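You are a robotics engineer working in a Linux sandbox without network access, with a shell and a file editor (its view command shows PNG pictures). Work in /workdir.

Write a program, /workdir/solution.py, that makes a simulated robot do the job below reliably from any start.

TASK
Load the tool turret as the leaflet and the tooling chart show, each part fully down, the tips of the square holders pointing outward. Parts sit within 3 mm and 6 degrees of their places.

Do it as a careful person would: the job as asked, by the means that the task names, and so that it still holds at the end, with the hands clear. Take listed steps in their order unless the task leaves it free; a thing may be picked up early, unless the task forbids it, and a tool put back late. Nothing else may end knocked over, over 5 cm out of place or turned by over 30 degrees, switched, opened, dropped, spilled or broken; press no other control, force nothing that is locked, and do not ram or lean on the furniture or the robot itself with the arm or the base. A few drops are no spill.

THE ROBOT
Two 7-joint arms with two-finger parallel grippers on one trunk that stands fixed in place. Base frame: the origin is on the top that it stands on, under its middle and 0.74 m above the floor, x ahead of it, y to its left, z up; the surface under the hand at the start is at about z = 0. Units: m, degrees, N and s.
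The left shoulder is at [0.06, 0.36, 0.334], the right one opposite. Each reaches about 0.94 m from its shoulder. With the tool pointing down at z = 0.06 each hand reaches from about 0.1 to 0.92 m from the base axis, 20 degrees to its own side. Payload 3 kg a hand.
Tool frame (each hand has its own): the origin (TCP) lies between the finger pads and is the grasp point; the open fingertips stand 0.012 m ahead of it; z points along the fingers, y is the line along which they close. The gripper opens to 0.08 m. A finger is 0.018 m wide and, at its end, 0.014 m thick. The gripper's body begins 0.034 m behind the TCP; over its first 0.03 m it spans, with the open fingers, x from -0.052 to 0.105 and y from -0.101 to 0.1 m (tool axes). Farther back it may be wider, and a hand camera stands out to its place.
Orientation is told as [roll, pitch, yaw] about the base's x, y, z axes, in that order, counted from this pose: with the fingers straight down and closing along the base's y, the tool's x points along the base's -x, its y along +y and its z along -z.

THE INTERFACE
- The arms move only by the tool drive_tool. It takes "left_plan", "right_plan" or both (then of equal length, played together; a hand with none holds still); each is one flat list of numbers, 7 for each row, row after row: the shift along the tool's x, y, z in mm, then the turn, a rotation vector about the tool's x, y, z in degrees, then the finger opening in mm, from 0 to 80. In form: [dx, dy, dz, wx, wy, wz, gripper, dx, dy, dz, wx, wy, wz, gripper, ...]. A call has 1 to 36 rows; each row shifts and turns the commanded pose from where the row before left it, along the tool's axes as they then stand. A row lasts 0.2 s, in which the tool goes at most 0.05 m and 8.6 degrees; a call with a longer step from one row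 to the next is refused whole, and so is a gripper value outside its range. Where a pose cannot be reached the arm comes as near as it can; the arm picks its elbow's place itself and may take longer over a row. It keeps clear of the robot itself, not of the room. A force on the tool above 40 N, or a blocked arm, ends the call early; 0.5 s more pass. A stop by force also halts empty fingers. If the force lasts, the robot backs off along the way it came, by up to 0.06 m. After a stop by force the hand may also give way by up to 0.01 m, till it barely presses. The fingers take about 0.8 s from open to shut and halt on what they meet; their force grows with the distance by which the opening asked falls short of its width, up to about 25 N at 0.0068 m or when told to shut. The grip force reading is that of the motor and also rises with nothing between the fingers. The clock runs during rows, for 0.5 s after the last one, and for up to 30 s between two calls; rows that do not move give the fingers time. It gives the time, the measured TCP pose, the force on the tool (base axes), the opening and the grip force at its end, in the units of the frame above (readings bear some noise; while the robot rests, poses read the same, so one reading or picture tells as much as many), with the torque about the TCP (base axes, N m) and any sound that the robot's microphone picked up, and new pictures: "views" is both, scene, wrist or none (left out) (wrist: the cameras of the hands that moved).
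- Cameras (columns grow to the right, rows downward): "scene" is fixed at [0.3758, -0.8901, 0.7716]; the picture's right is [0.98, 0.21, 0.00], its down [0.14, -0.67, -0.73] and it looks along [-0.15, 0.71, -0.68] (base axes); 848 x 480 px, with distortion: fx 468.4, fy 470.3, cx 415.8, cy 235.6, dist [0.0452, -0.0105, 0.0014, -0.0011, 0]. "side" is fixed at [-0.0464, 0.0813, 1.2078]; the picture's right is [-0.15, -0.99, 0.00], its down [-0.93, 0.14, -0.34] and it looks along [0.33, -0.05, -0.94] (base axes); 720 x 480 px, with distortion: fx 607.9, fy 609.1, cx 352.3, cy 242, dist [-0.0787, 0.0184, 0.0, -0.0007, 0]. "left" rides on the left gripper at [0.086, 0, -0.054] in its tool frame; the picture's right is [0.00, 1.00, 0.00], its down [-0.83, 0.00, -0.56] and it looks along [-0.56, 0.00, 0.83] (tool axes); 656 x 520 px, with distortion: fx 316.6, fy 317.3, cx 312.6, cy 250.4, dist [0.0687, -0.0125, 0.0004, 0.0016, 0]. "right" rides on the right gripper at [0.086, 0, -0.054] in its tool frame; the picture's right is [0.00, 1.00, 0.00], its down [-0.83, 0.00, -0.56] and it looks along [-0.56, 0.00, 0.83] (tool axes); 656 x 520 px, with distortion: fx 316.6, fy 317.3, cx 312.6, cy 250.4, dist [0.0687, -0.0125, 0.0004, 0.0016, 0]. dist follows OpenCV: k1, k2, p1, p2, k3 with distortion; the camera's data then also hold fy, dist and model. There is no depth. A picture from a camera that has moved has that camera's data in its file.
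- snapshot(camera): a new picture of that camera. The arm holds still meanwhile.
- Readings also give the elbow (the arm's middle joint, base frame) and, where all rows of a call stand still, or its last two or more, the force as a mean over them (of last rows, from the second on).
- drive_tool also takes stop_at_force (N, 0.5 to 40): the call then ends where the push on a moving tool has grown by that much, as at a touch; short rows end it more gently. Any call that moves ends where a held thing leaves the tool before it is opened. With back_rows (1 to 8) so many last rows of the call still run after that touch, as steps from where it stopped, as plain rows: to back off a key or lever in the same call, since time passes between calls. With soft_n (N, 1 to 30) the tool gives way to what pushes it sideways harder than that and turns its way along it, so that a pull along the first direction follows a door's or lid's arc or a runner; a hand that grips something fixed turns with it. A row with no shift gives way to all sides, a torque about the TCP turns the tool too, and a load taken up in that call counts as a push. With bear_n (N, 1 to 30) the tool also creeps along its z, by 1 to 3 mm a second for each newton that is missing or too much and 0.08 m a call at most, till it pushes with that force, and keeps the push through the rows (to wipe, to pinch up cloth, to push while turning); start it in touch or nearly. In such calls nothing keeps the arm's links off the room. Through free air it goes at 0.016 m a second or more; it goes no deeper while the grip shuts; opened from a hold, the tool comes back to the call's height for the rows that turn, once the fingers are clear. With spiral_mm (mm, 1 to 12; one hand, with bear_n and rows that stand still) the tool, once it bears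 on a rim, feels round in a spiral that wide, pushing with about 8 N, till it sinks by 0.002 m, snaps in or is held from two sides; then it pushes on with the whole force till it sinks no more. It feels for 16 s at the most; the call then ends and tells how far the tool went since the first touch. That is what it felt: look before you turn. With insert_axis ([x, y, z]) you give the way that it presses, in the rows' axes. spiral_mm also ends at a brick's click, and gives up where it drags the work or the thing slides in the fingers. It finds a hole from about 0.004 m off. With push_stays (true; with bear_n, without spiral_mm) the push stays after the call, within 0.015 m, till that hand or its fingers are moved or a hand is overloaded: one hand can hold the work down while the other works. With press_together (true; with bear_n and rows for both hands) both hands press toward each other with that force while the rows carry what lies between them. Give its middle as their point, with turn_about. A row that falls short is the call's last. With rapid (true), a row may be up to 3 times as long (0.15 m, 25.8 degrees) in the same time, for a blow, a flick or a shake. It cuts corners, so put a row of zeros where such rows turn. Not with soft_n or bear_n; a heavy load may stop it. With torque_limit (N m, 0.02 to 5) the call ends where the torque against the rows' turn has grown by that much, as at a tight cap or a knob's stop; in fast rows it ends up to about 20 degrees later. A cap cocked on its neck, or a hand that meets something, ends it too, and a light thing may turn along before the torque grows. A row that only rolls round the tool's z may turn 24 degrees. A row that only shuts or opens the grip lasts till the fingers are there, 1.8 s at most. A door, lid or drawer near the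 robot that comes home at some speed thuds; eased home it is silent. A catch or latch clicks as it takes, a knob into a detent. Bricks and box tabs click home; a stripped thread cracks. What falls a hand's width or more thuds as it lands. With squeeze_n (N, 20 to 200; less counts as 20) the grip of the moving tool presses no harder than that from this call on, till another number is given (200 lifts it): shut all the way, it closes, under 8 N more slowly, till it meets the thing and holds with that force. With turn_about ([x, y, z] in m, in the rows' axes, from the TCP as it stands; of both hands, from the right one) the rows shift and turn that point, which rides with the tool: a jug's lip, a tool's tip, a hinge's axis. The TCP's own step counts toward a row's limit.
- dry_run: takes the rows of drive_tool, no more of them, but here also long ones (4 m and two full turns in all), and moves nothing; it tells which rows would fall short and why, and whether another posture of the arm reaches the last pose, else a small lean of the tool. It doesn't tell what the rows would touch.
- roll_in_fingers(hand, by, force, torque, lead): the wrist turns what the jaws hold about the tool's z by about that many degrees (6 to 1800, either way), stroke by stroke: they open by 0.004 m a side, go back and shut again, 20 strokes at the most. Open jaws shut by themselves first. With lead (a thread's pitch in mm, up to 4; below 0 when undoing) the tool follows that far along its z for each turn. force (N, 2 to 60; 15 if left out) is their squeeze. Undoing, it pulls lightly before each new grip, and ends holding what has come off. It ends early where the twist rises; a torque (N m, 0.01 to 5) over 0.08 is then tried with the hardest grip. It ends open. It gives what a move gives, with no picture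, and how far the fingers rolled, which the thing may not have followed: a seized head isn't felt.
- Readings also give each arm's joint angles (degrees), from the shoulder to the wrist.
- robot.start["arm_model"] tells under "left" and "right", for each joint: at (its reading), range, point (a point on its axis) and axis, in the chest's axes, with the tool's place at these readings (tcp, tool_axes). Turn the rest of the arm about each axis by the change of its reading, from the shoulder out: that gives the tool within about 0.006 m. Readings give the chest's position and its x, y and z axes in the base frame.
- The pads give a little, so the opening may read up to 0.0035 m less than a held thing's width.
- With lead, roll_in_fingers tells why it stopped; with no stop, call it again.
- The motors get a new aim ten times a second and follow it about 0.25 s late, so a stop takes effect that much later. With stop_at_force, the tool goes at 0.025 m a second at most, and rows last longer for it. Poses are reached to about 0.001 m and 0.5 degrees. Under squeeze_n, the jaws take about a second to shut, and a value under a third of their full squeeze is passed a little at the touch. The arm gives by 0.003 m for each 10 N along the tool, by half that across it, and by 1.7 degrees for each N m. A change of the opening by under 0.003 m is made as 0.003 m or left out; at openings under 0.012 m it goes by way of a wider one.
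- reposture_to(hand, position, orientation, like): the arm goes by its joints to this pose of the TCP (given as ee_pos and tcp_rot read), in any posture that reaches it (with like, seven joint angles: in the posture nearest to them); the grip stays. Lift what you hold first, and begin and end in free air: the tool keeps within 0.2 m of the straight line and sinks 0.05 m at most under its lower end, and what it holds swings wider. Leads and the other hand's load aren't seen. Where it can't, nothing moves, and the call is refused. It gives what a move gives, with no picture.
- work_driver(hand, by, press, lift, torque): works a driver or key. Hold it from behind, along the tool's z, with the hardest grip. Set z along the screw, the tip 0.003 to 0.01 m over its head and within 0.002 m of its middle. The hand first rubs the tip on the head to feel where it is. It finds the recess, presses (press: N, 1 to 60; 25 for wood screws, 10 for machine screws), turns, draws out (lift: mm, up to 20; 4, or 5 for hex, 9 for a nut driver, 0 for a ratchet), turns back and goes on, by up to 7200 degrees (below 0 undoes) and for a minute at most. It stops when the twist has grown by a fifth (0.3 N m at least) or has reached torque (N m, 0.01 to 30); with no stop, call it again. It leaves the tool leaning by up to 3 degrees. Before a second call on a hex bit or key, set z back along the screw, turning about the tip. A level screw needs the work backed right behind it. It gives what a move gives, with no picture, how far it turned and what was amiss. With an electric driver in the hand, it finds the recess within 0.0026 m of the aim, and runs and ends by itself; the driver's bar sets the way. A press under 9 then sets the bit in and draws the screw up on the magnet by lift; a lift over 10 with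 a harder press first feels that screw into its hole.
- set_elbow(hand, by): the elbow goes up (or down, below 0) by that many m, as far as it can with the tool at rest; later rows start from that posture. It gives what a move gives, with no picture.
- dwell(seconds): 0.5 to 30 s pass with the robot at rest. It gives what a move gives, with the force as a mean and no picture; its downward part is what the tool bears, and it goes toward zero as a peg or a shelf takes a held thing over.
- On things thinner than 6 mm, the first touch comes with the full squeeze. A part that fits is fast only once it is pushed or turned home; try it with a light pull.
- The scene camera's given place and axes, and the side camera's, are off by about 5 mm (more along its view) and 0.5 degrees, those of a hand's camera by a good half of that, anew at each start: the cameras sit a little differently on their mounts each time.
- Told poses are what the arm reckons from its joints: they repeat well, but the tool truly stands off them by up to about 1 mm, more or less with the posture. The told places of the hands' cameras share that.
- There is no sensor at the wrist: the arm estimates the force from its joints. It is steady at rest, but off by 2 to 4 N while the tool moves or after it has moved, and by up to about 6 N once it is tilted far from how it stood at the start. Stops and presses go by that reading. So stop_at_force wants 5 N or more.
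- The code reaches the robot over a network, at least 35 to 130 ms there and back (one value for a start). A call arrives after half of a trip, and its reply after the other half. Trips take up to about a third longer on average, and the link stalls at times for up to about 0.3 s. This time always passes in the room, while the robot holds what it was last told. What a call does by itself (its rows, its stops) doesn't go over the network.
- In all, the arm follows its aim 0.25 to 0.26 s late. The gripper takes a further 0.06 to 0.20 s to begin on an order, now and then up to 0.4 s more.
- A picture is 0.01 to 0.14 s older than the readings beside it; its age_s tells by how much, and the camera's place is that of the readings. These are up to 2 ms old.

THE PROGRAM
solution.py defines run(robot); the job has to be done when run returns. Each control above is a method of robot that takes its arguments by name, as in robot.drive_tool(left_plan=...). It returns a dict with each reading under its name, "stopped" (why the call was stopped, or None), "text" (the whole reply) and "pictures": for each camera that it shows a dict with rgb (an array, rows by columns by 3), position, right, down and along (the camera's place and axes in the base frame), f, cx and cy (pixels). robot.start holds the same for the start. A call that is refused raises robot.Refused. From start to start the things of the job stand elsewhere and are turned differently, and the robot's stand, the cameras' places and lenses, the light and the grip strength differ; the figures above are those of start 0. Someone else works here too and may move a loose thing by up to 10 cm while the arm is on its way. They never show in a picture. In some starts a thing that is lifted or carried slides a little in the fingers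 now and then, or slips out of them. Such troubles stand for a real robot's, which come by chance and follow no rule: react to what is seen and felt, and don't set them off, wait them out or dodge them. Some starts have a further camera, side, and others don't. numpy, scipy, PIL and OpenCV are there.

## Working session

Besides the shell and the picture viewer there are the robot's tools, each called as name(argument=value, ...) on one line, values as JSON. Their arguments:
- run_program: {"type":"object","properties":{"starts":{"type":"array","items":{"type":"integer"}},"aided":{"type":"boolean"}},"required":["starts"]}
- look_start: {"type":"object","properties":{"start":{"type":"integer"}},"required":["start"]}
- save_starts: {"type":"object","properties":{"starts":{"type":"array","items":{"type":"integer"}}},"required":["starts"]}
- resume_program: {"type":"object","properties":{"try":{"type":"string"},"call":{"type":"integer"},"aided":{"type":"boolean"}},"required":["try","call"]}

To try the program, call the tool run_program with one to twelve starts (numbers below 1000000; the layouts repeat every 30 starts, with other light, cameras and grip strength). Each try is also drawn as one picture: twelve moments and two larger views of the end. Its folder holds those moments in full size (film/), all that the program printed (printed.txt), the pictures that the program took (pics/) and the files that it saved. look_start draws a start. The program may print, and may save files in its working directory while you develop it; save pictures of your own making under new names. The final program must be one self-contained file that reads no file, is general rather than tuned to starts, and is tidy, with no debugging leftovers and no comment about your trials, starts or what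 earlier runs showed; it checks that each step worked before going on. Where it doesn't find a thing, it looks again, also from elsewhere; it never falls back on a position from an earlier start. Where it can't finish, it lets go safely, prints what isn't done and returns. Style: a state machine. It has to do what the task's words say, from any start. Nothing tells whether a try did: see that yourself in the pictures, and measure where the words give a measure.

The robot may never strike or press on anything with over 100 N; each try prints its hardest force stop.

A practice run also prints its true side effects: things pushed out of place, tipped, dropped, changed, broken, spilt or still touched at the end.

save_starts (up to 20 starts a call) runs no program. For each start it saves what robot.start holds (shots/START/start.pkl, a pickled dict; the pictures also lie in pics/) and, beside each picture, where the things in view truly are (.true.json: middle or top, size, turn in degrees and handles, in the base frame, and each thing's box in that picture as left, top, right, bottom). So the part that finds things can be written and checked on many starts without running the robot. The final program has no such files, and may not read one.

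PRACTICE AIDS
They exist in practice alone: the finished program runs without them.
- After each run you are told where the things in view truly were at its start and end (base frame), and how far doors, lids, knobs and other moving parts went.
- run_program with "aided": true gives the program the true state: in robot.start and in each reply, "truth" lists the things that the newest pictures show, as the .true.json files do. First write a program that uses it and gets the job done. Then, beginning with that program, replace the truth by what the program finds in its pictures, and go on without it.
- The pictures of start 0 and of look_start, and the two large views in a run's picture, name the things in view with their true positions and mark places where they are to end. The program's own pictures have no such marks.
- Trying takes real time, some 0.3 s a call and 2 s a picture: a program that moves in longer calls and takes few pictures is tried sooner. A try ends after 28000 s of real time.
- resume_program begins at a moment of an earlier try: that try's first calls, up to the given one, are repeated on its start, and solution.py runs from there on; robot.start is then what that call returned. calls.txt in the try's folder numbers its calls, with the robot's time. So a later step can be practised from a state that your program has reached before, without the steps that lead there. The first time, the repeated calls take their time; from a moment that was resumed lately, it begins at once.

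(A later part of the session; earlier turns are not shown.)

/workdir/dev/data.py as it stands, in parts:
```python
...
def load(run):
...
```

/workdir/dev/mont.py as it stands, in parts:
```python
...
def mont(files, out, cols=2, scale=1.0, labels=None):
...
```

```bash
cd /workdir; cat src/p5_scene.py
```

```text
# --------------------------------------------------------------------- what is on the bench

CELL = 0.005
GROUND = np.moveaxis(np.mgrid[-0.15:0.9:CELL, -1.0:1.0:CELL], 0, -1)


class Scene:
    """The things that are known, and the search for them in the views."""

    def __init__(self, arms):
        self.arms = arms
        self.things = [Thing(MAST)] + [Thing(FOOT, frame(arm.shoulder * (1, 1, 0))) for arm in arms]
        self.bench = None
        self.chance = np.random.default_rng(0)

    def all(self, *kinds):
        return [thing for thing in self.things if thing.kind in kinds]

    def without(self, *things):
        return [thing for thing in self.things if thing not in things]

    def scenery(self, *ignored):
        return self.without(*ignored) + ([self.bench] if self.bench else [])

    def missing(self):
        return PARTS + FURNITURE - Counter(thing.kind for thing in self.things)

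    def balance(self, views):
        """Takes each camera's white balance from the commonest colour on the bench before the robot."""
        places = at_height(np.mgrid[0.05:0.55:0.01, -0.45:0.45:0.01].reshape(2, -1).T, 0)
        for arm in self.arms:
            samples = []
            for view in (view for view in views if view.arm is arm):
                u, v = np.clip(view.project(places), 0, view.size - 1).astype(int).T
                samples.append(cv2.blur(view.rgb, (5, 5))[v, u][view.open[v, u]])
            samples = np.vstack(samples) + 1.0
            warmth = np.log(samples[:, 0] / samples[:, 2])
            counts, bounds = np.histogram(warmth, 100)
            commonest = bounds[ndimage.gaussian_filter1d(counts * 1.0, 1).argmax():][:2].mean()
            arm.white = np.median(samples[abs(warmth - commonest) < 0.07], 0) / BENCH_TINT
        for view in views:
            view.develop()

    def votes(self, views, colour, heights, blur):
        """For cells at these heights: how much of what is seen there has the colour, with no known cause."""
        seen, agreed = np.zeros((2, len(heights), GROUND.size // 2), np.float32)
        for view in views:
            coarse = np.moveaxis(np.mgrid[0:view.size[0] + 4:4, 0:view.size[1] + 4:4], 0, -1)
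            depth, expected = (values.reshape(coarse.shape[:2]) for values in view.expect(self.scenery(), coarse.reshape(-1, 2)))
            for layer, height in enumerate(heights):
                places = at_height(GROUND.reshape(-1, 2), height)
                pixels = view.project(places)
                shown = np.flatnonzero(view.flags_at(pixels))
                flags, cells = view.flags_at(pixels[shown]), tuple((pixels[shown] / 4 + 0.5).astype(int).T)
                clear = depth[cells] > view.depth(places[shown])
                news = (flags & expected[cells] == 0) | (self.bench is None)
                seen[layer, shown] += clear & (news | (expected[cells] != flag("any")))
                agreed[layer, shown] += clear & news & (flags & flag(colour) > 0)
        seen, agreed = ndimage.gaussian_filter(np.reshape([seen, agreed], (2, -1, *GROUND.shape[:2])), blur / CELL, axes=(2, 3))
        return agreed / (seen + 0.5)

    def find_bench(self, views):
        top = ndimage.binary_opening(self.votes(views, "bench", [0], CELL)[0] > 0.35, iterations=4)
        labels = ndimage.label(top)[0]
        if not labels.any():
            raise Trouble("the bench is not to be seen")
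        (x0, y0), (x1, y1) = np.percentile(GROUND[labels == np.bincount(labels[top]).argmax()], (0, 100), 0)
        self.bench = Thing(Kind("bench", [box(x0 + 0.015, x1 - 0.015, y0 + 0.015, y1 - 0.015, -0.001, 0, "bench")]))
        self.things.append(Thing(Kind("back wall", [box(x1, x1 + 0.1, y0, y1, 0, 0.9)])))

    def level(self, place):
        """The height of the bench, or of the turret or stand on it, under the place."""
        above = frame((*place[:2], 0.2), DOWN)
        return max([0] + [0.2 - float(paint(thing.kind.solids, inverse(thing.pose) @ above, np.float32(Z[:, None]))[0][0])
                          for thing in self.all(TURRET, HOLDER_STAND, TOOL_STAND)])

    def leads(self, kind, views):
        """The likeliest places for the key solid of a thing of that kind."""
        heights = [0.012, 0.028, 0.044, 0.06, 0.078] if kind in PARTS else [min(kind.length, DECK) - 0.002]
        blur = np.clip(kind.key.radius * 0.4, CELL * 0.6, 0.035)
        votes = self.votes(views, kind.key.colour.split()[0], heights, blur) * (self.bench.kind.key.sideways(GROUND) < 0)
        best = votes.max(0)
        peaks = (best == ndimage.maximum_filter(best, int(3 * blur / CELL) + 3)) & (best > 0.18)
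        places = np.c_[GROUND[peaks], np.array(heights)[votes.argmax(0)[peaks]]]
        return places[np.argsort(-best[peaks])[:12]]

    def evidence(self, kind, views, place, spread, ignored=(), fineness=1):
        grain = np.sqrt(kind.size * min(kind.key.radius, kind.size)) / 9 / fineness
        return Evidence(views, place, kind.size + spread, grain, self.scenery(*ignored), 5 if kind.size < 0.045 else 8)

    def guess(self, kind, views, place):
        """A thing of that kind, in the rest near the place that suits the views best."""
        spread = max(0.012, kind.size * 0.4)
        evidence = self.evidence(kind, views, place, spread + norm(kind.key.middle - kind.middle))
        level = self.level(place) if kind in PARTS else 0
        poses = []
        for axes in kind.rests:
            upright = abs(axes[2, 2]) > 0.99
            yaws = np.arange(1 if upright and kind.symmetric else 12) * np.pi / 6
            if kind in BOARDS:
                yaws = np.linspace(-0.5, 0.5, 12)
            ways = ON_THE_LEVEL * (1, 1, 1, 1, 1, 0.035 / kind.size)
            poses.append(evidence.climb(kind, kind.resting(place[:2], turn(2, yaws) @ axes, level),
                                        ways[:2] if len(yaws) == 1 else ways, spread / 1.5, self.chance))
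            if evidence.weigh(kind.solids, poses[0][None])[1][0] > 0.8:
                break
        gains = evidence.weigh(kind.solids, np.array(poses))[0]
        thing = Thing(kind, poses[np.argmax(gains * np.where(np.arange(len(poses)), 1, 1.04))])
        if not kind.symmetric:
            self.choose_spin(thing, views)
        return thing

    def choose_spin(self, thing, views):
        """Picks among the poses that a turn about its own axis makes look nearly the same."""
        count = {TURRET: 8, SQUARE: 4}.get(thing.kind, 1)
        poses = thing.pose @ spun(np.arange(count) * 2 * np.pi / count)
        evidence = self.evidence(thing.kind, views, thing.middle, 0.02, [thing], 3)
        thing.pose = poses[evidence.weigh(thing.kind.solids + thing.kind.faces, poses)[0].argmax()]

    def merit(self, thing, views):
        """The area that the thing explains in the views, the share of it in its own, and its colour match."""
        evidence = self.evidence(thing.kind, views, thing.middle, 0.003, [thing], 1.5)
        return np.ravel(evidence.weigh(thing.kind.solids + thing.kind.faces, thing.pose[None]))

    def overlaps(self, thing):
        points = apply(thing.pose, thing.kind.surface if thing.kind in PARTS else thing.kind.middle[None])
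        return any((other.distance(points) < -0.004).mean() > 0.15 for other in self.without(thing))

    def search_furniture(self, views):
        for kinds in ([TURRET], BOARDS, [HOLDER_STAND], [TOOL_STAND]):
            self.search_at_rest(kinds, views)

    def search_parts(self, views):
        self.search_sockets(views)
        for kinds in ([ROUND, SQUARE], [STOP], [STOPPER], [SLEEVE], [DRILL], [BORING_BAR, REAMER]):
            self.search_at_rest(kinds, views)

    def search_at_rest(self, kinds, views):
        """Follows the leads for missing things that look alike, and shares them out among the kinds."""
        wanted = [kind for kind in kinds for _ in range(self.missing()[kind])]
        kinds, known, finds = list(dict.fromkeys(wanted)), list(self.things), []
        for place in itertools.chain(*(self.leads(kind, views) for kind in kinds)):
            if len(finds) > len(wanted) or min(thing.distance(place[None])[0] for thing in self.things) < 0.003:
                continue
            near = self.evidence(kinds[0], views, place, 0.02).views
            find = {}
            for kind in kinds:
                thing = self.guess(kind, near, place)
                gain, support, match = self.merit(thing, near)
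                trace("lead", np.round(place, 3), kind.name, np.round(thing.middle, 3), round(thing.axis[2], 2), np.round([gain * 1e4, support, match], 2))
                if support > 0.25 and match > 0.6 and not self.overlaps(thing):
                    find[kind] = gain, thing
            if find:
                finds.append(find)
                self.things.append(max(find.values(), key=lambda option: option[0])[1])
        self.things[:] = known
        gains = np.reshape([[find.get(kind, [0])[0] for kind in wanted] for find in finds], (len(finds), len(wanted)))
        for row, column in zip(*linear_sum_assignment(gains, maximize=True)):
            if gains[row, column] > 0:
                self.things.append(finds[row][wanted[column]][1])
        for thing in self.things[len(known):]:
            self.settle(thing, views)

    def settle(self, thing, views):
        """Fits a thing at rest to its edges; a part is let lean where that fits clearly better."""
        views = self.evidence(thing.kind, views, thing.middle, 0.01, [thing]).views
        if not views:
            return 0
        level = fit(thing, views, self.things, ON_THE_LEVEL, 0.003 + 0.05 * thing.kind.size)
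        if thing.kind not in PARTS or len(views) < 2:
            return level
        rest = thing.pose
        thing.pose = self.evidence(thing.kind, views, thing.middle, 0.006, [thing], 1.5).climb(
            thing.kind, rest[None], ANY_WAY * (1, 1, 1, 2, 2, 1), 0.002, self.chance)
        leaning = fit(thing, views, self.things, ANY_WAY, 0.003)
        lean = angle_between(thing.axis, rest[:3, 2])
        trace("settle", thing.kind.name, round(level, 2), round(leaning, 2), round(np.degrees(lean)))
        if lean < rad(5) or leaning < level + 0.04:
            thing.pose = rest
        return max(level, leaning)

    def free_sockets(self, *kinds):
        for host in self.all(*kinds):
            for socket in host.kind.sockets:
                mouth = apply(host.pose, np.array([(socket.x, socket.y, socket.top - 0.003)]))
                if all(thing.distance(mouth)[0] > 0 for thing in self.without(host)):
                    yield host, socket

    def search_sockets(self, views):
        """Looks for missing tools in the holes of the tool stands."""
        while True:
            options = [Thing(kind, host.seat(socket, kind)) for host, socket in self.free_sockets(TOOL_STAND)
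                       for kind in (DRILL, REAMER, BORING_BAR)
                       if self.missing()[kind] and 0 < socket.radius - kind.shank.radius < 0.002]
            merits = [self.merit(thing, views) for thing in options]
            trace("sockets", [(t.kind.name[:3], np.round(m * (1e4, 1, 1), 2).tolist()) for t, m in zip(options, merits)])
            if not options or max(merit[1] for merit in merits) < 0.15:
                return
            self.things.append(options[np.argmax([merit[1] for merit in merits])])

    def calibrate(self, views):
        """Finds how each hand camera sits on its mount, from what the views show of turret and stands."""
        marks = self.all(TURRET, HOLDER_STAND, TOOL_STAND)
        scale = np.r_[[0.004] * 3, [0.008] * 3]
        for reach in (0.006, 0.005, 0.003, 0.002, 0.001):
            pairs = [(view, thing) for view in views for thing in marks
                     if view.depth(thing.middle) > 0.05 and view.flags_at(view.project(thing.middle))]
            edges = [Edges(view, thing, self.things, reach) for view, thing in pairs]
            mounts = [arm.mount for arm in self.arms]

            def posed(parameters):
                for arm, mount, change in zip(self.arms, mounts, parameters[:12].reshape(2, 6)):
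                    arm.mount = mount @ twist(change * scale)
                return {thing: moved(thing.pose, thing.kind.middle, 0.004 * change @ ON_THE_LEVEL)
                        for thing, change in zip(marks, parameters[12:].reshape(-1, 3))}

            def poses(parameters):
                new = posed(parameters)
                return [new[thing] for _, thing in pairs]

            for thing, pose in posed(adjust(edges, poses, 12 + 3 * len(marks))).items():
                thing.pose = pose
```

```bash
cd /workdir; cat src/p6_motion.py; cat dev/x_survey.py; cat dev/fake.py; cat dev/build.py dev/hook.py dev/ed.py
```

```text
# ------------------------------------------------------------------------------------ motion

HOME = rad([-12, -33, -2, 146, -1, 67, -13])
PARK = rad([-65, -30, 0, 135, 0, 75, -13])
JOINT_WEIGHTS = np.array([1, 1, 0.8, 0.8, 0.4, 0.4, 0.25])
TRAVEL_GAP, LINK_GAP = 0.018, 0.012


class Trouble(Exception):
    """A step did not go as planned."""


class Rig:
    """The robot, what it knows to be around it, and the moves that keep clear of that."""

    def __init__(self, robot):
        self.robot = robot
        self.arms = [Arm(name, robot.start) for name in ("left", "right")]
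        self.things = [Thing(MAST, np.eye(4))] + [Thing(FOOT, frame(arm.shoulder * (1, 1, 0))) for arm in self.arms]
        self.chance = np.random.default_rng(0)

    def other(self, arm):
        return self.arms[arm is self.arms[0]]

    def command(self, control, **arguments):
        """Runs a control and tells why it was stopped, if it was."""
        reply = getattr(self.robot, control)(**arguments)
        for arm in self.arms:
            arm.read(reply)
        return reply["stopped"]

    def drive(self, arm, goal, step=0.03, **options):
        """Takes the tool straight to the goal, and tells why it was stopped, if it was."""
        offset = inverse(arm.pose) @ goal
        count = int(max(norm(offset[:3, 3]) / step, norm(rotvec(offset[:3, :3])) / rad(6))) + 1
        way = np.concatenate([arm.pose[None], between(arm.pose, goal, count)])
        steps = inverse(way[:-1]) @ way[1:]
        rows = np.c_[steps[:, :3, 3] * 1000, np.degrees(rotvec(steps[:, :3, :3])), np.full(count, arm.asked * 1000)]
        for first in range(0, count, 36):
            stopped = self.command("drive_tool", **{f"{arm.name}_plan": rows[first:first + 36].ravel().tolist()}, **options)
            if stopped:
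                return stopped
        return None

    def glide(self, arm, goal, step=0.03, **options):
        """A straight move that has to arrive."""
        stopped = self.drive(arm, goal, step, **options)
        if stopped or norm(arm.pose[:3, 3] - goal[:3, 3]) > 0.004:
            raise Trouble(f"the {arm.name} hand fell short ({stopped or 'out of reach'})")

    def set_fingers(self, arm, opening):
        arm.asked = min(opening, WIDEST)
        self.command("drive_tool", **{f"{arm.name}_plan": [0.0] * 6 + [arm.asked * 1000]})

    def link_room(self, arm, joints, things, other_joints):
        """By how much the links in each posture are farther from everything than they must be."""
        balls, others = arm.balls(joints), self.other(arm).balls(other_joints)
        apart = (norm(balls[:, 6:, None] - others) - BALL_RADII[6:, None] - BALL_RADII).min((1, 2))
        clear = clearance(things, balls[:, MOVING_LINKS], BALL_RADII[MOVING_LINKS], 0.08)
        return np.min([clear - LINK_GAP, apart - 0.02, arm.own_gap(balls) + 0.002], 0)

    def room(self, arm, joints):
        """The same for the whole arm, with its fingers and its load, when it travels."""
        points = [BODY_POINTS, finger_points(round(arm.opening, 3))]
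        if arm.load:
            points.append(apply(arm.load.pose, arm.load.kind.surface))
        clear = clearance(self.things, apply(arm.tool(joints), np.vstack(points)[::2]), enough=TRAVEL_GAP + 0.01)
        return np.minimum(clear - TRAVEL_GAP, self.link_room(arm, joints, self.things, self.other(arm).joints))

    def route(self, arm, goal, shunned):
        """Postures that lead to the goal on free straight joint moves: a lazily checked road map."""
        nodes = np.array([arm.joints, goal])
        least = np.minimum(self.room(arm, nodes) - 0.003, 0)
        verdicts = {}

        def free(i, j):
            if (i, j) not in verdicts:
                share = np.linspace(0, 1, int(norm((nodes[i] - nodes[j]) * JOINT_WEIGHTS) / 0.035) + 3)
                limit = sum(least[k] * np.clip(1 - abs(share - at) * len(share) / 6, 0, 1)
                            for k, at in ((i, 0), (j, 1)) if k < 2)
                way = nodes[i] + share[:, None] * (nodes[j] - nodes[i])
                verdicts[i, j] = (not any(norm(way - joints).min() < 0.1 for joints in shunned)
                                  and all((self.room(arm, way[k::3]) >= (limit + 0 * share)[k::3]).all() for k in range(3)))
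            return verdicts[i, j]

        raised = [arm.follow(joints, between(pose, shifted(pose, 0.18 * Z), 6))[1::2]
                  for joints, pose in zip(nodes, arm.tool(nodes))]
        fresh = np.vstack(raised + [HOME, PARK])
        for spread in (0.2, 0.3, 0.4, 0.5, 0.7):
            fresh = fresh[(arm.slack(fresh).min(1) > rad(3)) & (self.room(arm, fresh) > 0)]
            nodes = np.vstack([nodes, fresh])
            costs = norm((nodes[:, None] - nodes) * JOINT_WEIGHTS) + 0.3
            for _ in range(60):
                for (i, j), verdict in verdicts.items():
                    costs[i, j] = costs[j, i] = costs[i, j] * verdict
                before = dijkstra(costs, indices=1, return_predecessors=True)[1]
                path = [0]
                while before[path[-1]] >= 0:
                    path.append(before[path[-1]])
                if path[-1] != 1:
                    break
                if all(free(*sorted(pair)) for pair in zip(path, path[1:])):
                    return nodes[path[1:]]
            mix = self.chance.dirichlet([0.5] * 3, 24) @ np.array([nodes[0], goal, HOME])
            fresh = mix + self.chance.normal(0, spread, mix.shape)
        raise Trouble(f"no free way for the {arm.name} arm")

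    def legs(self, arm, start, end):
        """Splits a joint move into legs on which the tool goes nearly straight."""
        places = arm.tool(np.linspace(start, end, 9))[:, :3, 3]
        bulge = norm(places - np.linspace(places[0], places[-1], 9)).max()
        sag = min(places[0, 2], places[-1, 2]) - places[:, 2].min()
        if bulge < 0.09 and sag < 0.025 and abs(end - start).max() < rad(110):
            return [end]
        return self.legs(arm, start, (start + end) / 2) + self.legs(arm, (start + end) / 2, end)

    def travel(self, arm, goal):
        """Takes the arm to a posture through free air."""
        shunned = []
        for _ in range(5):
            path = [arm.joints, *self.route(arm, goal, shunned)]
            for joints in [leg for pair in zip(path, path[1:]) for leg in self.legs(arm, *pair)]:
                if not self.hop(arm, joints):
                    shunned.append((arm.joints + joints) / 2)
                    break
                if abs(arm.joints - joints).max() > rad(20):
                    break
            else:
                return
        raise Trouble(f"the {arm.name} arm does not get to its posture")

    def hop(self, arm, joints):
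        """One leg of a travel, by the joints or else straight; tells whether the robot took it."""
        pose = arm.tool(joints)
        angles = Rotation.from_matrix(pose[:3, :3] @ DOWN).as_euler("xyz", True)
        try:
            stopped = self.command("reposture_to", hand=arm.name, position=pose[:3, 3].tolist(),
                                   orientation=angles.tolist(), like=np.degrees(joints).tolist())
        except self.robot.Refused:
            way = arm.follow(arm.joints, between(arm.pose, pose, 24))
            if arm.slack(way).min() < rad(1) or self.room(arm, way).min() < -0.006:
                return False
            stopped = self.drive(arm, pose)
        if stopped:
            raise Trouble(f"the {arm.name} arm was stopped ({stopped})")
        return True

    def strain(self, arm, joints):
        """A cost for postures near the joints' ends or far from the natural one."""
        return (2 * np.exp(-arm.slack(joints) / 0.12).sum(-1) + 0.25 * norm((joints - HOME) * JOINT_WEIGHTS)
                + 0.15 * joints[..., 2] ** 2 + 0.1 * joints[..., 4] ** 2)

    def posture_for(self, arm, pose):
        """A free posture with the tool at that pose, and its cost; or None."""
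        joints = arm.postures(pose)
        if not len(joints) or clearance(self.things, apply(pose, HAND_BALLS)[None], HAND_RADII)[0] < 0.015:
            return None
        room = self.link_room(arm, joints, self.things, PARK)
        costs = self.strain(arm, joints) + 0.2 * norm((joints - arm.joints) * JOINT_WEIGHTS) + np.exp(-room / 0.015)
        best = np.argmin(np.where(room > 0.004, costs, np.inf))
        return (joints[best], costs[best]) if room[best] > 0.004 else None

    def park(self, arm):
        if abs(arm.joints - PARK).max() > rad(20):
            self.travel(arm, PARK)

UNKNOWN = Kind("all that may stand on the bench", [box(0.17, 0.8, -1, 1, 0, 0.27), box(-0.1, 0.2, -1, 1, 0, 0.13), box(0.76, 0.9, -1, 1, 0, 0.9)], symmetric=False)
# camera place x, y (right arm mirrored), z, yaw, dip
SURVEY = [(0.2, -0.03, 0.42, -20, 80), (0.22, 0.2, 0.42, -40, 88), (0.33, 0.08, 0.46, 0, 90), (0.44, 0.15, 0.5, 90, 88), (0.44, 0.58, 0.5, 90, 88), (0.34, 0.40, 0.46, 0, 90), (0.18, 0.6, 0.44, 35, 88), (0.30, 0.72, 0.44, 0, 88)]
def survey_pose(arm, x,y,z,yaw,dip):
    return looking(np.array([x,y*arm.side,z]),0,rad(yaw*arm.side),rad(dip))
def run(robot):
    rig=Rig(robot)
    for arm in rig.arms:
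        rig.glide(arm, shifted(arm.pose, Z*max(0.001,0.34-arm.pose[2,3])))
    rig.things.append(Thing(UNKNOWN,np.eye(4)))
    rig.park(rig.arms[1])
    for arm in rig.arms:
        for v in SURVEY:
            f=rig.posture_for(arm,survey_pose(arm,*v))
            if f is None: print('no posture',v); continue
            rig.travel(arm,f[0]); robot.snapshot(camera=arm.name)
        rig.park(arm)
"""Kinematic stand-in for the robot, for planner tests."""
import pickle, numpy as np
class Fake:
    class Refused(Exception): pass
    def __init__(s,S,G):
        s.G=G; s.start=pickle.load(open(f'/workdir/shots/{S}/start.pkl','rb')); s.state={k:v for k,v in s.start.items() if k!='pictures'}
        s.arms={h:G['Arm'](h,s.start) for h in('left','right')}; s.calls=[]
    def _set(s,h,q):
        G=s.G;a=s.arms[h];T=a.tool(q);s.state[h+'_joint angles']=np.degrees(q);s.state[h+'_ee_pos']=T[:3,3]
        s.state[h+'_tcp_rot']=G['Rotation'].from_matrix(T[:3,:3]@G['DOWN']).as_euler('xyz',True);a.read(s.state);return dict(s.state,stopped=None)
    def reposture_to(s,hand,position,orientation,like):
        s.calls.append(('post',hand,np.round(like).astype(int)));return s._set(hand,np.radians(like))
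    def drive_tool(s,left_plan=None,right_plan=None,**kw):
        h='left' if left_plan else 'right';rows=np.reshape(left_plan or right_plan,(-1,7));a=s.arms[h];T=a.pose;P=[]
        for r in rows: T=T@s.G['twist'](np.r_[r[:3]/1000,np.radians(r[3:6])]);P.append(T)
        s.state[h+'_width']=rows[-1,6]/1000;s.calls.append(('drive',h,len(rows)));return s._set(h,a.follow(a.joints,P)[-1])
    def snapshot(s,camera): s.calls.append(('snap',camera))
import sys,glob
def source(extra=None, upto=None):
    fs=sorted(glob.glob('/workdir/src/p*.py'))
    if upto: fs=[f for f in fs if any(u in f for u in upto)]
    s=''.join(open(f).read() for f in fs)
    return s+(open(extra).read() if extra else '')
HOOK='''

_run = run
def run(robot):
    import sys; sys.path.insert(0,'/workdir/dev')
    from hook import Rec
    r=Rec(robot)
    try: _run(r)
    finally: r.save()
'''
if __name__=='__main__':
    a=sys.argv[1:]
    s=source(a[1] if len(a)>1 else None)
    if a and a[0]=='dev': s+=HOOK
    open('/workdir/solution.py','w').write(s); print(len(s.splitlines()),'lines')
"""Recorder proxy for development runs."""
import pickle, time, numpy as np
class Rec:
    def __init__(s,robot):
        s._r=robot; s.start=robot.start; s.Refused=robot.Refused; s.log=[('start',{},s._slim(robot.start),0,0)]; s.n=0; s.t0=time.time()
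    def _slim(s,r):
        r=dict(r)
        if 'pictures' in r: r['pictures']={c:{k:v for k,v in p.items() if k!='rgb'} for c,p in r['pictures'].items()}
        return r
    def __getattr__(s,name):
        f=getattr(s._r,name)
        def call(**kw):
            t=time.time()
            try: r=f(**kw)
            except s.Refused as e:
                s.log.append((name,kw,str(e),t-s.t0,time.time()-t)); raise
            s.log.append((name,kw,s._slim(r),t-s.t0,time.time()-t)); return r
        return call
    def save(s): pickle.dump(s.log,open('rec.pkl','wb'))
def sub(f,*pairs):
    f='/workdir/src/'+f if not f.startswith('/') else f
    s=open(f).read()
    for a,b in pairs:
        assert s.count(a)==1,(f,s.count(a),a)
        s=s.replace(a,b)
    open(f,'w').write(s)
def block(f,start,end,new):
    """replace from the text start up to (not including) the text end"""
    f='/workdir/src/'+f if not f.startswith('/') else f
    s=open(f).read();assert s.count(start)==1,(s.count(start),start)
    a=s.index(start);b=s.index(end,a+len(start)) if end else len(s)
    open(f,'w').write(s[:a]+new+s[b:])
```

```bash
cd /workdir; cat dev/v1.py dev/data.py dev/truth.py dev/t2.py dev/mont.py; cat dev/exp1.py | head -150
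```

```text
import sys,time;sys.path.insert(0,'/workdir/dev')
from build import source
from data import *
from mont import mont
VERB=False
def trace(*a):
    if VERB: print(*a)
exec(compile(source(),'sol','exec'))
np.set_printoptions(precision=3,suppress=True,linewidth=190)
NM={'round tool holder':ROUND,'square tool holder':SQUARE,'blanking stopper':STOPPER,'reducing sleeve':SLEEVE,'stock stop':STOP,'holder stand':HOLDER_STAND,'twist drill':DRILL,'reamer':REAMER,'boring bar':BORING_BAR,'leaflet':LEAFLET,'tooling chart':CHART,'tool stand':TOOL_STAND}
def views_of(run):
    st,V,T=load(run);arms=[Arm(h,st) for h in('left','right')];out=[]
    for h,p,rd,_ in V:
        for a in arms: a.read(rd)
        i=int(h=='right');out.append(View(arms[i],arms[1-i],p))
    return arms,out,T
def draw(view,things,z=1):
    im=cv2.resize(view.rgb[:,:,::-1],None,fx=z,fy=z,interpolation=cv2.INTER_CUBIC);im=np.ascontiguousarray(im);im[cv2.resize(view.open*1,None,fx=z,fy=z,interpolation=0)==0]//=2
    for t in things:
        p,n,c=view.outline(t,things)
        for u,v in ((view.project(apply(t.pose,p))+0.5)*z).astype(int): im[v,u]=(0,255,0) if t.kind in PARTS else (255,0,255)
    return im
def compare(sc,T,show=False):
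    bad=[];E=[]
    for t in T:
        k=NM.get(t['name'])
        if not k: continue
        c=np.array(t['centre']);L=sc.all(k)
        if not L: bad.append(('missing',k.name,c));continue
        def mid(th): return apply(th.pose,((k.vertices.min(0)+k.vertices.max(0))/2)[None])[0]
        th=min(L,key=lambda th:norm(mid(th)-c));e=(mid(th)-c)*1000;tilt=np.degrees(np.arccos(np.clip(th.axis[2],-1,1)))
        yaw=np.degrees(np.arctan2(th.pose[1,0],th.pose[0,0]));dy=0
        if k is SQUARE and t['tilt']<3: dy=(yaw-t['yaw']+180)%360-180
        if k in FURNITURE: m={HOLDER_STAND:90,TOOL_STAND:180}.get(k,360);dy=(yaw-t['yaw']-90+m/2)%m-m/2
        if k in PARTS: E.append(norm(e))
        if show or norm(e)>(2.5 if k not in(LEAFLET,CHART) else 6) or abs(tilt-t['tilt'])>4 or abs(dy)>3: bad.append((k.name,c,'err',np.round(e,1),'tilt',round(tilt),t['tilt'],'dyaw',round(dy,1)))
    for b in bad: print('    ',*b)
    print('   median err %.1f'%np.median(E),'missing',{k.name:n for k,n in sc.missing().items()})
def survey(run):
    t0=time.time();arms,V,T=views_of(run);sc=Scene(arms);sc.balance(V);t1=time.time();sc.find_bench(V)
    sc.search_furniture(V);sc.calibrate(V);t2=time.time();sc.search_parts(V);t3=time.time()
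    print(run,'t %.1f %.1f %.1f'%(t1-t0,t2-t1,t3-t2),'bench',sc.bench.kind.vertices.min(0)[:2],sc.bench.kind.vertices.max(0)[:2],'turret',[(t.pose[:2,3],round(np.degrees(np.arctan2(t.pose[1,0],t.pose[0,0])),1)) for t in sc.all(TURRET)],*[np.round(np.r_[a.mount[:3,3]*1000,np.degrees(rotvec(a.mount[:3,:3]))],1) for a in arms])
    return sc,V,T
if __name__=='__main__':
    VERB=len(sys.argv)==2
    for run in sys.argv[1:] or SURV:
        sc,V,T=survey(run);compare(sc,T)
        if VERB: mont([draw(V[i],sc.things) for i in (1,2,3,10,11,12)],'/workdir/view/a.png',3)
"""Load recorded runs as lists of (hand, picture, readings)."""
import pickle,glob,json,os,cv2,numpy as np
def load(run):
    run=run if run.startswith('/') else '/workdir/runs/'+run
    L=pickle.load(open(run+'/rec.pkl','rb'))
    files=[f for f in sorted(glob.glob(run+'/pics/*.png'),key=lambda f:int(os.path.basename(f).split('_')[0])) if not os.path.basename(f).startswith('000_')]
    out=[];last=L[0][2];truth={};k=0
    def note(r):
        for t in r.get('truth') or []: truth[(t['name'],tuple(np.round(t['centre'],2)))]=t
    note(last)
    for n,kw,r,t,dt in L[1:]:
        if isinstance(r,str): continue
        if n=='snapshot':
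            h=kw['camera'];p=dict(r['pictures'][h]);p['rgb']=cv2.imread(files[k])[:,:,::-1].copy();k+=1
            out.append((h,p,last,r.get('truth')));note(r)
        else: last=r
    return L[0][2],out,list(truth.values())
SURV=[f'008_start{s}' for s in (3,4,7,13,15,22,23,25,27,28,1,8)]
import json, glob
def truth(s):
    d={}
    for f in glob.glob(f'/workdir/shots/{s}/pics/*.true.json'):
        for t in json.load(open(f))['things']:
            d[(t['name'],tuple(t['centre']))]=t
    return sorted(d.values(), key=lambda t:t['name'])
if __name__=='__main__':
    import collections
    c=collections.defaultdict(list)
    for s in range(30):
        for t in truth(s): c[t['name']].append((s,t))
    for n,l in c.items():
        print('==',n,len(l), {tuple(t['size']) for s,t in l}, {tuple(t['foot_top_z']) for s,t in l}, {t['tilt'] for s,t in l}, {k for s,t in l for k in t})
        print('  ',' '.join(f"{s}:({t['centre'][0]:.3f},{t['centre'][1]:.3f},{t['yaw']:.0f})" for s,t in l))
import sys,time;sys.path.insert(0,'/workdir/dev')
from build import source
from fake import Fake
exec(source('/workdir/dev/x_survey.py'))
np.set_printoptions(precision=3,suppress=True,linewidth=170)
for S in range(30):
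    t=time.time();f=Fake(S,globals());run(f);print(S,len(f.calls),round(time.time()-t,1))
    if S==0:
        for c in f.calls: print(c)
        print(f.arms['left'].tool(PARK),f.arms['right'].tool(PARK))
import cv2, numpy as np, sys
def mont(files, out, cols=2, scale=1.0, labels=None):
    ims=[cv2.imread(f) if isinstance(f,str) else f for f in files]
    if scale!=1: ims=[cv2.resize(i,None,fx=scale,fy=scale,interpolation=cv2.INTER_AREA if scale<1 else cv2.INTER_CUBIC) for i in ims]
    h=max(i.shape[0] for i in ims); w=max(i.shape[1] for i in ims)
    rows=(len(ims)+cols-1)//cols
    M=np.zeros((rows*h,cols*w,3),np.uint8)
    for k,i in enumerate(ims):
        if i.ndim==2: i=cv2.cvtColor(i,cv2.COLOR_GRAY2BGR)
        r,c=divmod(k,cols); M[r*h:r*h+i.shape[0],c*w:c*w+i.shape[1]]=i
        if labels: cv2.putText(M,str(labels[k]),(c*w+4,r*h+16),0,0.5,(0,255,255),1)
    cv2.imwrite(out,M)
if __name__=='__main__':
    mont(sys.argv[4:],sys.argv[1],int(sys.argv[2]),float(sys.argv[3]),labels=[a.split('/')[-1] for a in sys.argv[4:]])
def run(robot):
    print(os.getcwd(), os.listdir('.'), os.path.exists('/workdir/dev/lib0.py'), os.cpu_count())
    print([a for a in dir(robot) if not a.startswith('_')])
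    b=Bot(robot)
    r=b.move('right',[0.40,-0.40,0.36],rpy(0,0,0)); print(r['text']); print(r.keys())
    b.move('left',[0.42,0.22,0.33],rpy(0,0,0))
    b.move('left',[0.50,0.22,0.22],rpy(0,-15,0)); r=b.snap('left','leaf1'); print(r['text'], r.keys())
    b.move('left',[0.51,0.12,0.22],rpy(0,-15,0)); b.snap('left','leaf2')
    b.move('left',[0.52,0.02,0.22],rpy(0,-15,0)); b.snap('left','leaf3')
    b.move('left',[0.47,0.02,0.14],rpy(0,-10,0)); b.snap('left','leaf4')
    b.move('left',[0.46,0.12,0.14],rpy(0,-10,0)); b.snap('left','leaf5')
    b.move('left',[0.45,0.22,0.14],rpy(0,-10,0)); b.snap('left','leaf6')
    b.move('left',[0.30,0.0,0.2],rpy(0,0,0)); b.snap('left','tur1')
    b.move('left',[0.28,0.0,0.11],rpy(0,0,0)); b.snap('left','tur2')
    b.move('left',[0.38,0.0,0.16],rpy(0,30,0)); b.snap('left','tur3')
    b.move('left',[0.30,0.25,0.36],rpy(0,30,0)); b.snap('left','over')
    b.move('left',[0.28,0.42,0.17],rpy(0,0,0)); b.snap('left','tools')
    b.move('left',[0.38,0.22,0.10],rpy(0,0,0)); b.snap('left','stopper')
    print(robot.dry_run(left_plan=[0,0,0,0,0,170,80]))
    print(robot.dry_run(left_plan=[0,0,0,0,0,-170,80]))
    b.snap('scene'); b.snap('side')
    b.save()
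```

View /workdir/start0/pics/000_scene.png

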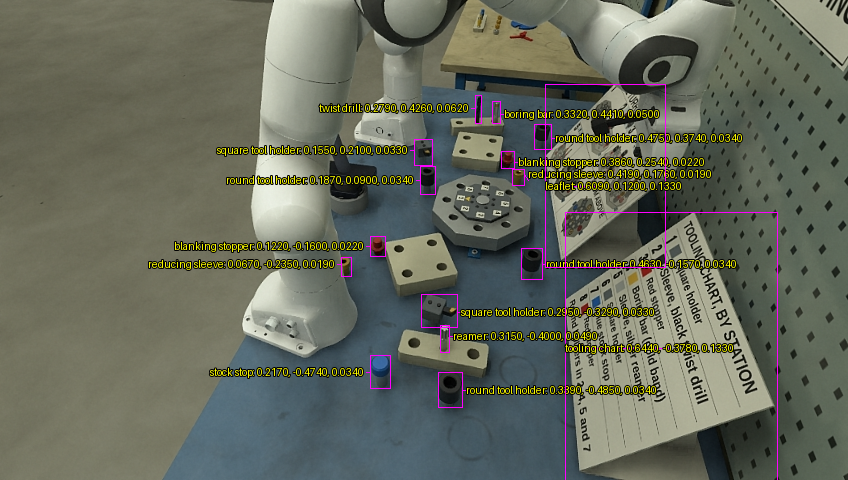

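```bash
cd /workdir/dev; cat > c2.py <<'EOF'
import json,glob,cv2,numpy as np
from mont import mont
ims=[];lab=[]
for s in range(30):
    best=None
    for f in glob.glob(f'/workdir/shots/{s}/pics/*.true.json'):
        for t in json.load(open(f))['things']:
            if t['name']=='tooling chart':
                b=t.get('box') or t.get('bbox') or [v for k,v in t.items() if 'box' in k][0]
                a=(b[2]-b[0])*(b[3]-b[1])
                if best is None or a>best[0]: best=(a,f,b)
    if best:
        im=cv2.imread(best[1].replace('.true.json','.png'));b=[int(v) for v in best[2]]
        ims.append(cv2.resize(im[max(b[1],0):b[3],max(b[0],0):b[2]],(240,240)));lab.append(s)
mont(ims,'/workdir/view/a.png',6,labels=lab)
EOF
python c2.py; (python v1.py 008_start3 008_start4 008_start7 008_start13 008_start15 008_start22 > /tmp/a.txt 2>&1 &  python v1.py 008_start23 008_start25 008_start27 008_start28 008_start1 008_start8 > /tmp/b.txt 2>&1; wait); cat /tmp/a.txt /tmp/b.txt
```

```text
008_start3 t 0.9 5.7 32.5 bench [-0.06 -0.79] [0.765 0.585] turret [(array([ 0.339, -0.1  ]), np.float64(-0.0))] [-1.6 -1.5  4.4 -0.2  0.3  0.2] [ 2.7  1.3  6.6 -0.1 -0.1 -0. ]
     red stopper [0.206 0.072 0.022] err [-0.5  0.2  0. ] tilt 0 180 dyaw 0
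     tooling chart [ 0.628 -0.552  0.133] err [-1.8 11.6 -0.5] tilt 0 0 dyaw -0.4
   median err 0.9 missing {}
008_start4 t 0.8 5.7 30.6 bench [-0.055 -0.685] [0.755 0.685] turret [(array([ 0.341, -0.   ]), np.float64(-0.0))] [ 0.1  1.  -8.2  0.1 -0.3 -0.2] [ 0.5 -0.3  3.9 -0.1 -0.1 -0.1]
   median err 0.8 missing {}
008_start7 t 0.6 5.2 22.8 bench [-0.05 -0.69] [0.76 0.68] turret [(array([ 0.34 , -0.001]), np.float64(-0.0))] [-1.9  0.2 -2.4 -0.2  0.2 -0.2] [-0.3 -1.5 -2.7  0.   0.5  0. ]
   median err 1.0 missing {}
008_start13 t 0.7 4.8 28.1 bench [-0.055 -0.895] [0.765 0.49 ] turret [(array([ 0.341, -0.201]), np.float64(-0.0))] [ 0.   2.6  1.9  0.4 -0.  -0. ] [-1.3  0.6  3.  -0.1 -0.1  0.3]
     leaflet [ 0.631 -0.145  0.133] err [ -28.2 -358.1   -0.5] tilt 0 0 dyaw -14.8
     tooling chart [ 0.597 -0.547  0.133] err [ 36.3 449.3  -0.5] tilt 0 0 dyaw 3.3
   median err 1.3 missing {}
008_start15 t 0.7 5.3 34.1 bench [-0.06  -0.685] [0.765 0.685] turret [(array([ 0.34 , -0.001]), np.float64(-0.0))] [ 1.4  3.3  6.2  0.2 -0.1 -0. ] [ 0.5  0.   0.6 -0.2 -0.3  0.2]
     leaflet [0.63  0.128 0.133] err [ 3.  -8.5 -0.5] tilt 0 0 dyaw -0.5
   median err 1.2 missing {}
008_start22 t 0.7 5.3 26.7 bench [-0.05  -0.785] [0.76 0.59] turret [(array([ 0.34, -0.1 ]), np.float64(-0.0))] [ 0.3 -0.3  0.1 -0.2 -0.2 -0.2] [ 1.6  1.1 -3.7 -0.1 -0.1 -0.2]
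   median err 0.7 missing {}
008_start23 t 0.9 5.8 26.7 bench [-0.105 -0.69 ] [0.715 0.685] turret [(array([ 0.291, -0.001]), np.float64(-0.1))] [ 1.9  0.5 -5.  -0.1 -0.   0.4] [ 1.9  0.3  7.3  0.1 -0.   0.1]
     red stopper [0.293 0.193 0.023] err [ 0.9 -1.1  1. ] tilt 19 159 dyaw 0
   median err 1.0 missing {}
008_start25 t 0.7 5.7 35.0 bench [-0.105 -0.635] [0.715 0.735] turret [(array([0.29 , 0.049]), np.float64(-0.0))] [-1.3 -2.3  2.1 -0.1  0.3 -0.4] [-0.8 -0.2 -3.1 -0.2 -0.  -0.1]
     twist drill [0.27  0.5   0.062] err [ 360.3 -628.7  -56. ] tilt 90 0 dyaw 0
   median err 1.2 missing {}
008_start27 t 0.7 5.1 29.8 bench [-0.055 -0.58 ] [0.77 0.79] turret [(array([0.341, 0.099]), np.float64(-0.1))] [-2.1 -1.4  3.7  0.1 -0.1  0.1] [ 0.9  2.6 -0.7 -0.3 -0.6  0.1]
     tooling chart [ 0.594 -0.352  0.133] err [ 5.9  6.  -0.5] tilt 0 0 dyaw 0.2
   median err 1.5 missing {}
008_start28 t 0.7 4.4 26.8 bench [-0.05 -0.5 ] [0.76 0.89] turret [(array([0.34, 0.2 ]), np.float64(0.0))] [ 0.8  2.3 -3.4 -0.  -0.1 -0.1] [ 0.6  1.7 -1.8  0.2  0.1 -0. ]
     leaflet [0.656 0.241 0.133] err [ -16.2 -385.2   -0.5] tilt 0 0 dyaw -8.7
     tooling chart [ 0.629 -0.202  0.133] err [ 28.3 451.7  -0.5] tilt 0 0 dyaw 8.2
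   median err 0.7 missing {}
008_start1 t 0.7 5.5 28.3 bench [-0.055 -0.685] [0.765 0.685] turret [(array([ 0.34, -0.  ]), np.float64(-0.0))] [-0.4  2.1 -0.3 -0.1 -0.2  0. ] [ 1.5  3.2  1.2  0.2 -0.3  0.1]
   median err 0.7 missing {}
008_start8 t 0.7 4.7 29.2 bench [-0.055 -0.685] [0.765 0.69 ] turret [(array([0.34 , 0.001]), np.float64(0.0))] [-0.1  1.6  4.8 -0.2 -0.2  0.3] [-0.7 -2.   0.6 -0.  -0.1 -0.1]
   median err 0.9 missing {}Traceback (most recent call last):
  File "/workdir/dev/c2.py", line 9, in <module>
    b=t.get('box') or t.get('bbox') or [v for k,v in t.items() if 'box' in k][0]
                                       ~~~~~~~~~~~~~~~~~~~~~~~~~~~~~~~~~~~~~~^^^
IndexError: list index out of range
```

View /workdir/view/a.png

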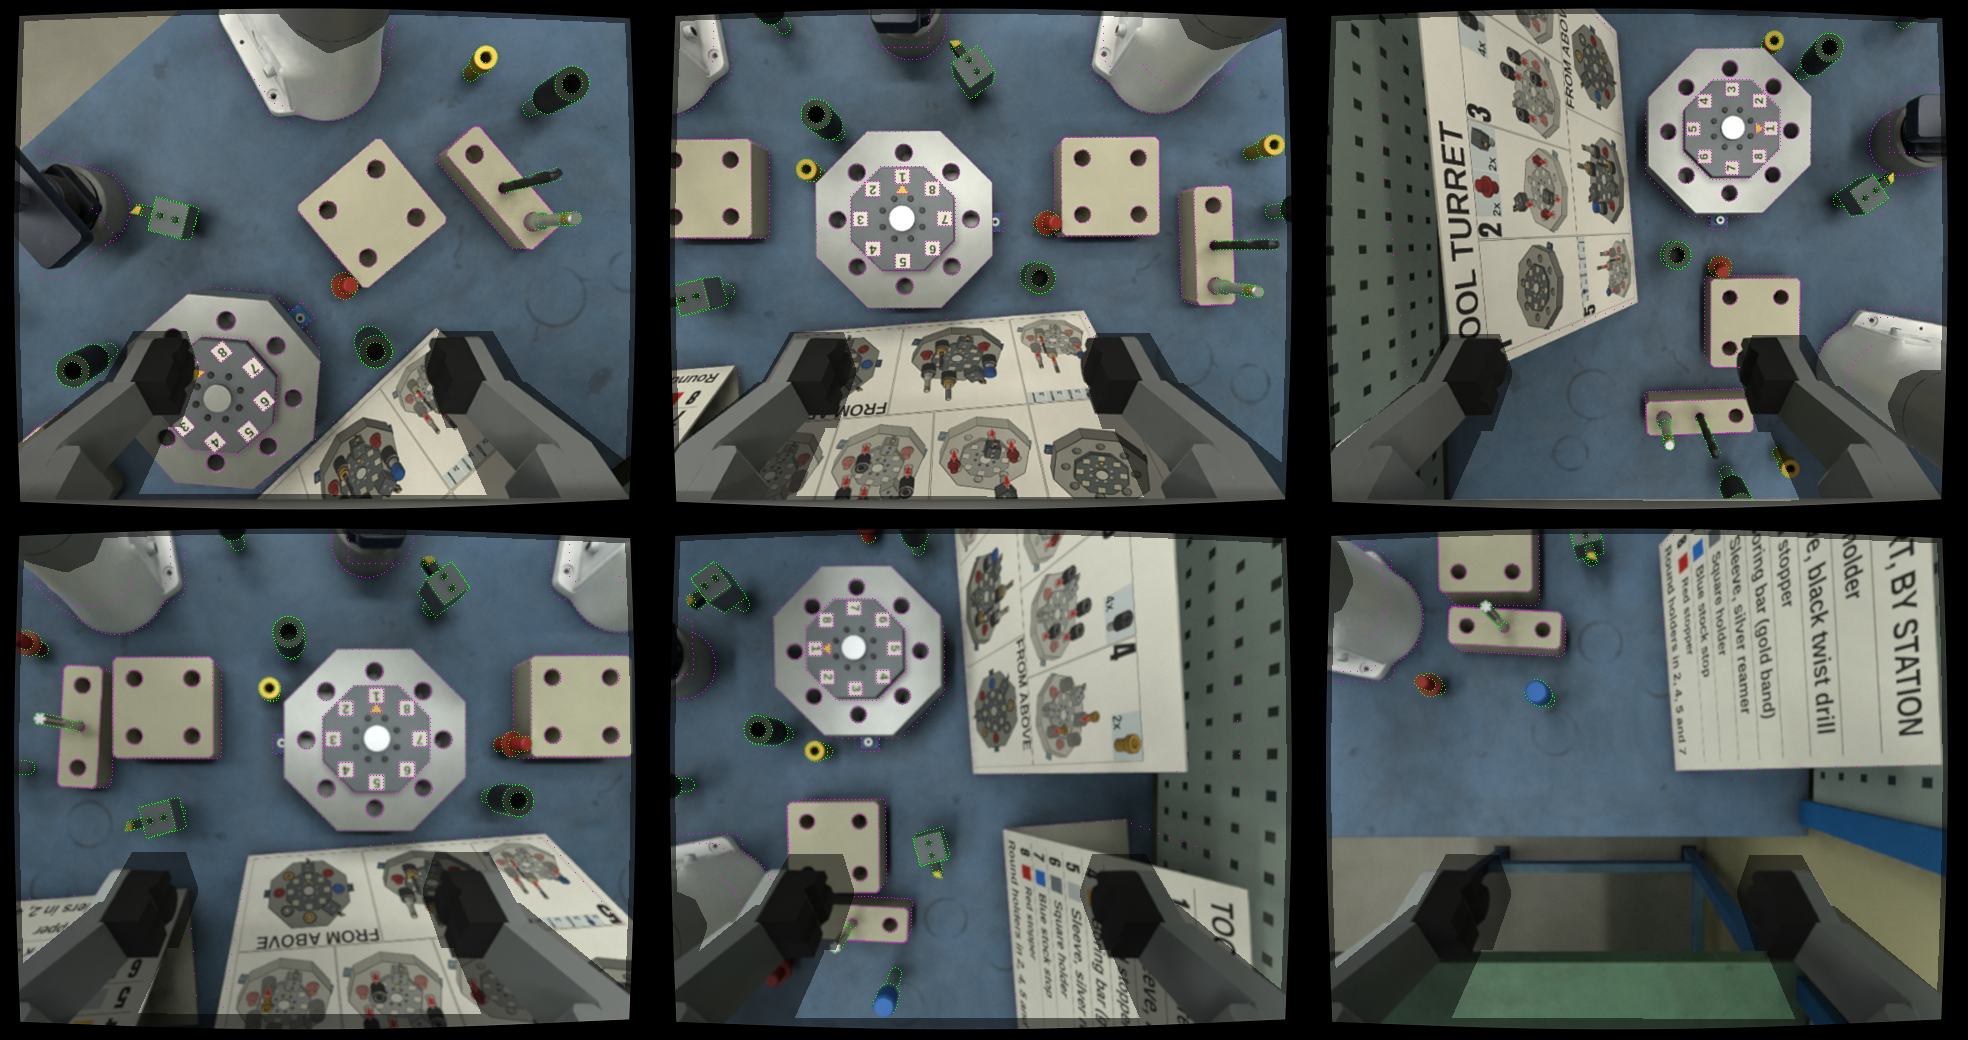

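```bash
cd /workdir/dev; python -c "
import json;print(json.load(open('/workdir/shots/1/pics/000_scene.true.json'))['things'][:2])"; sed -i "s/b=t.get('box') or t.get('bbox') or .*/b=[v for k,v in t.items() if isinstance(v,list) and len(v)==4][0]/" c2.py; python c2.py
```

```text
[{'name': 'round tool holder', 'centre': [0.438, 0.209, 0.034], 'size': [0.039, 0.039, 0.068], 'yaw': -131.0, 'tilt': 0, 'foot_top_z': [0.0, 0.068], 'box': [330, 263, 351, 296]}, {'name': 'round tool holder', 'centre': [0.189, 0.139, 0.034], 'size': [0.039, 0.039, 0.068], 'yaw': 34.0, 'tilt': 0, 'foot_top_z': [0.0, 0.068], 'box': [455, 246, 475, 278]}]Traceback (most recent call last):
  File "/workdir/dev/c2.py", line 9, in <module>
    b=[v for k,v in t.items() if isinstance(v,list) and len(v)==4][0]
      ~~~~~~~~~~~~~~~~~~~~~~~~~~~~~~~~~~~~~~~~~~~~~~~~~~~~~~~~~~~~^^^
IndexError: list index out of range
```

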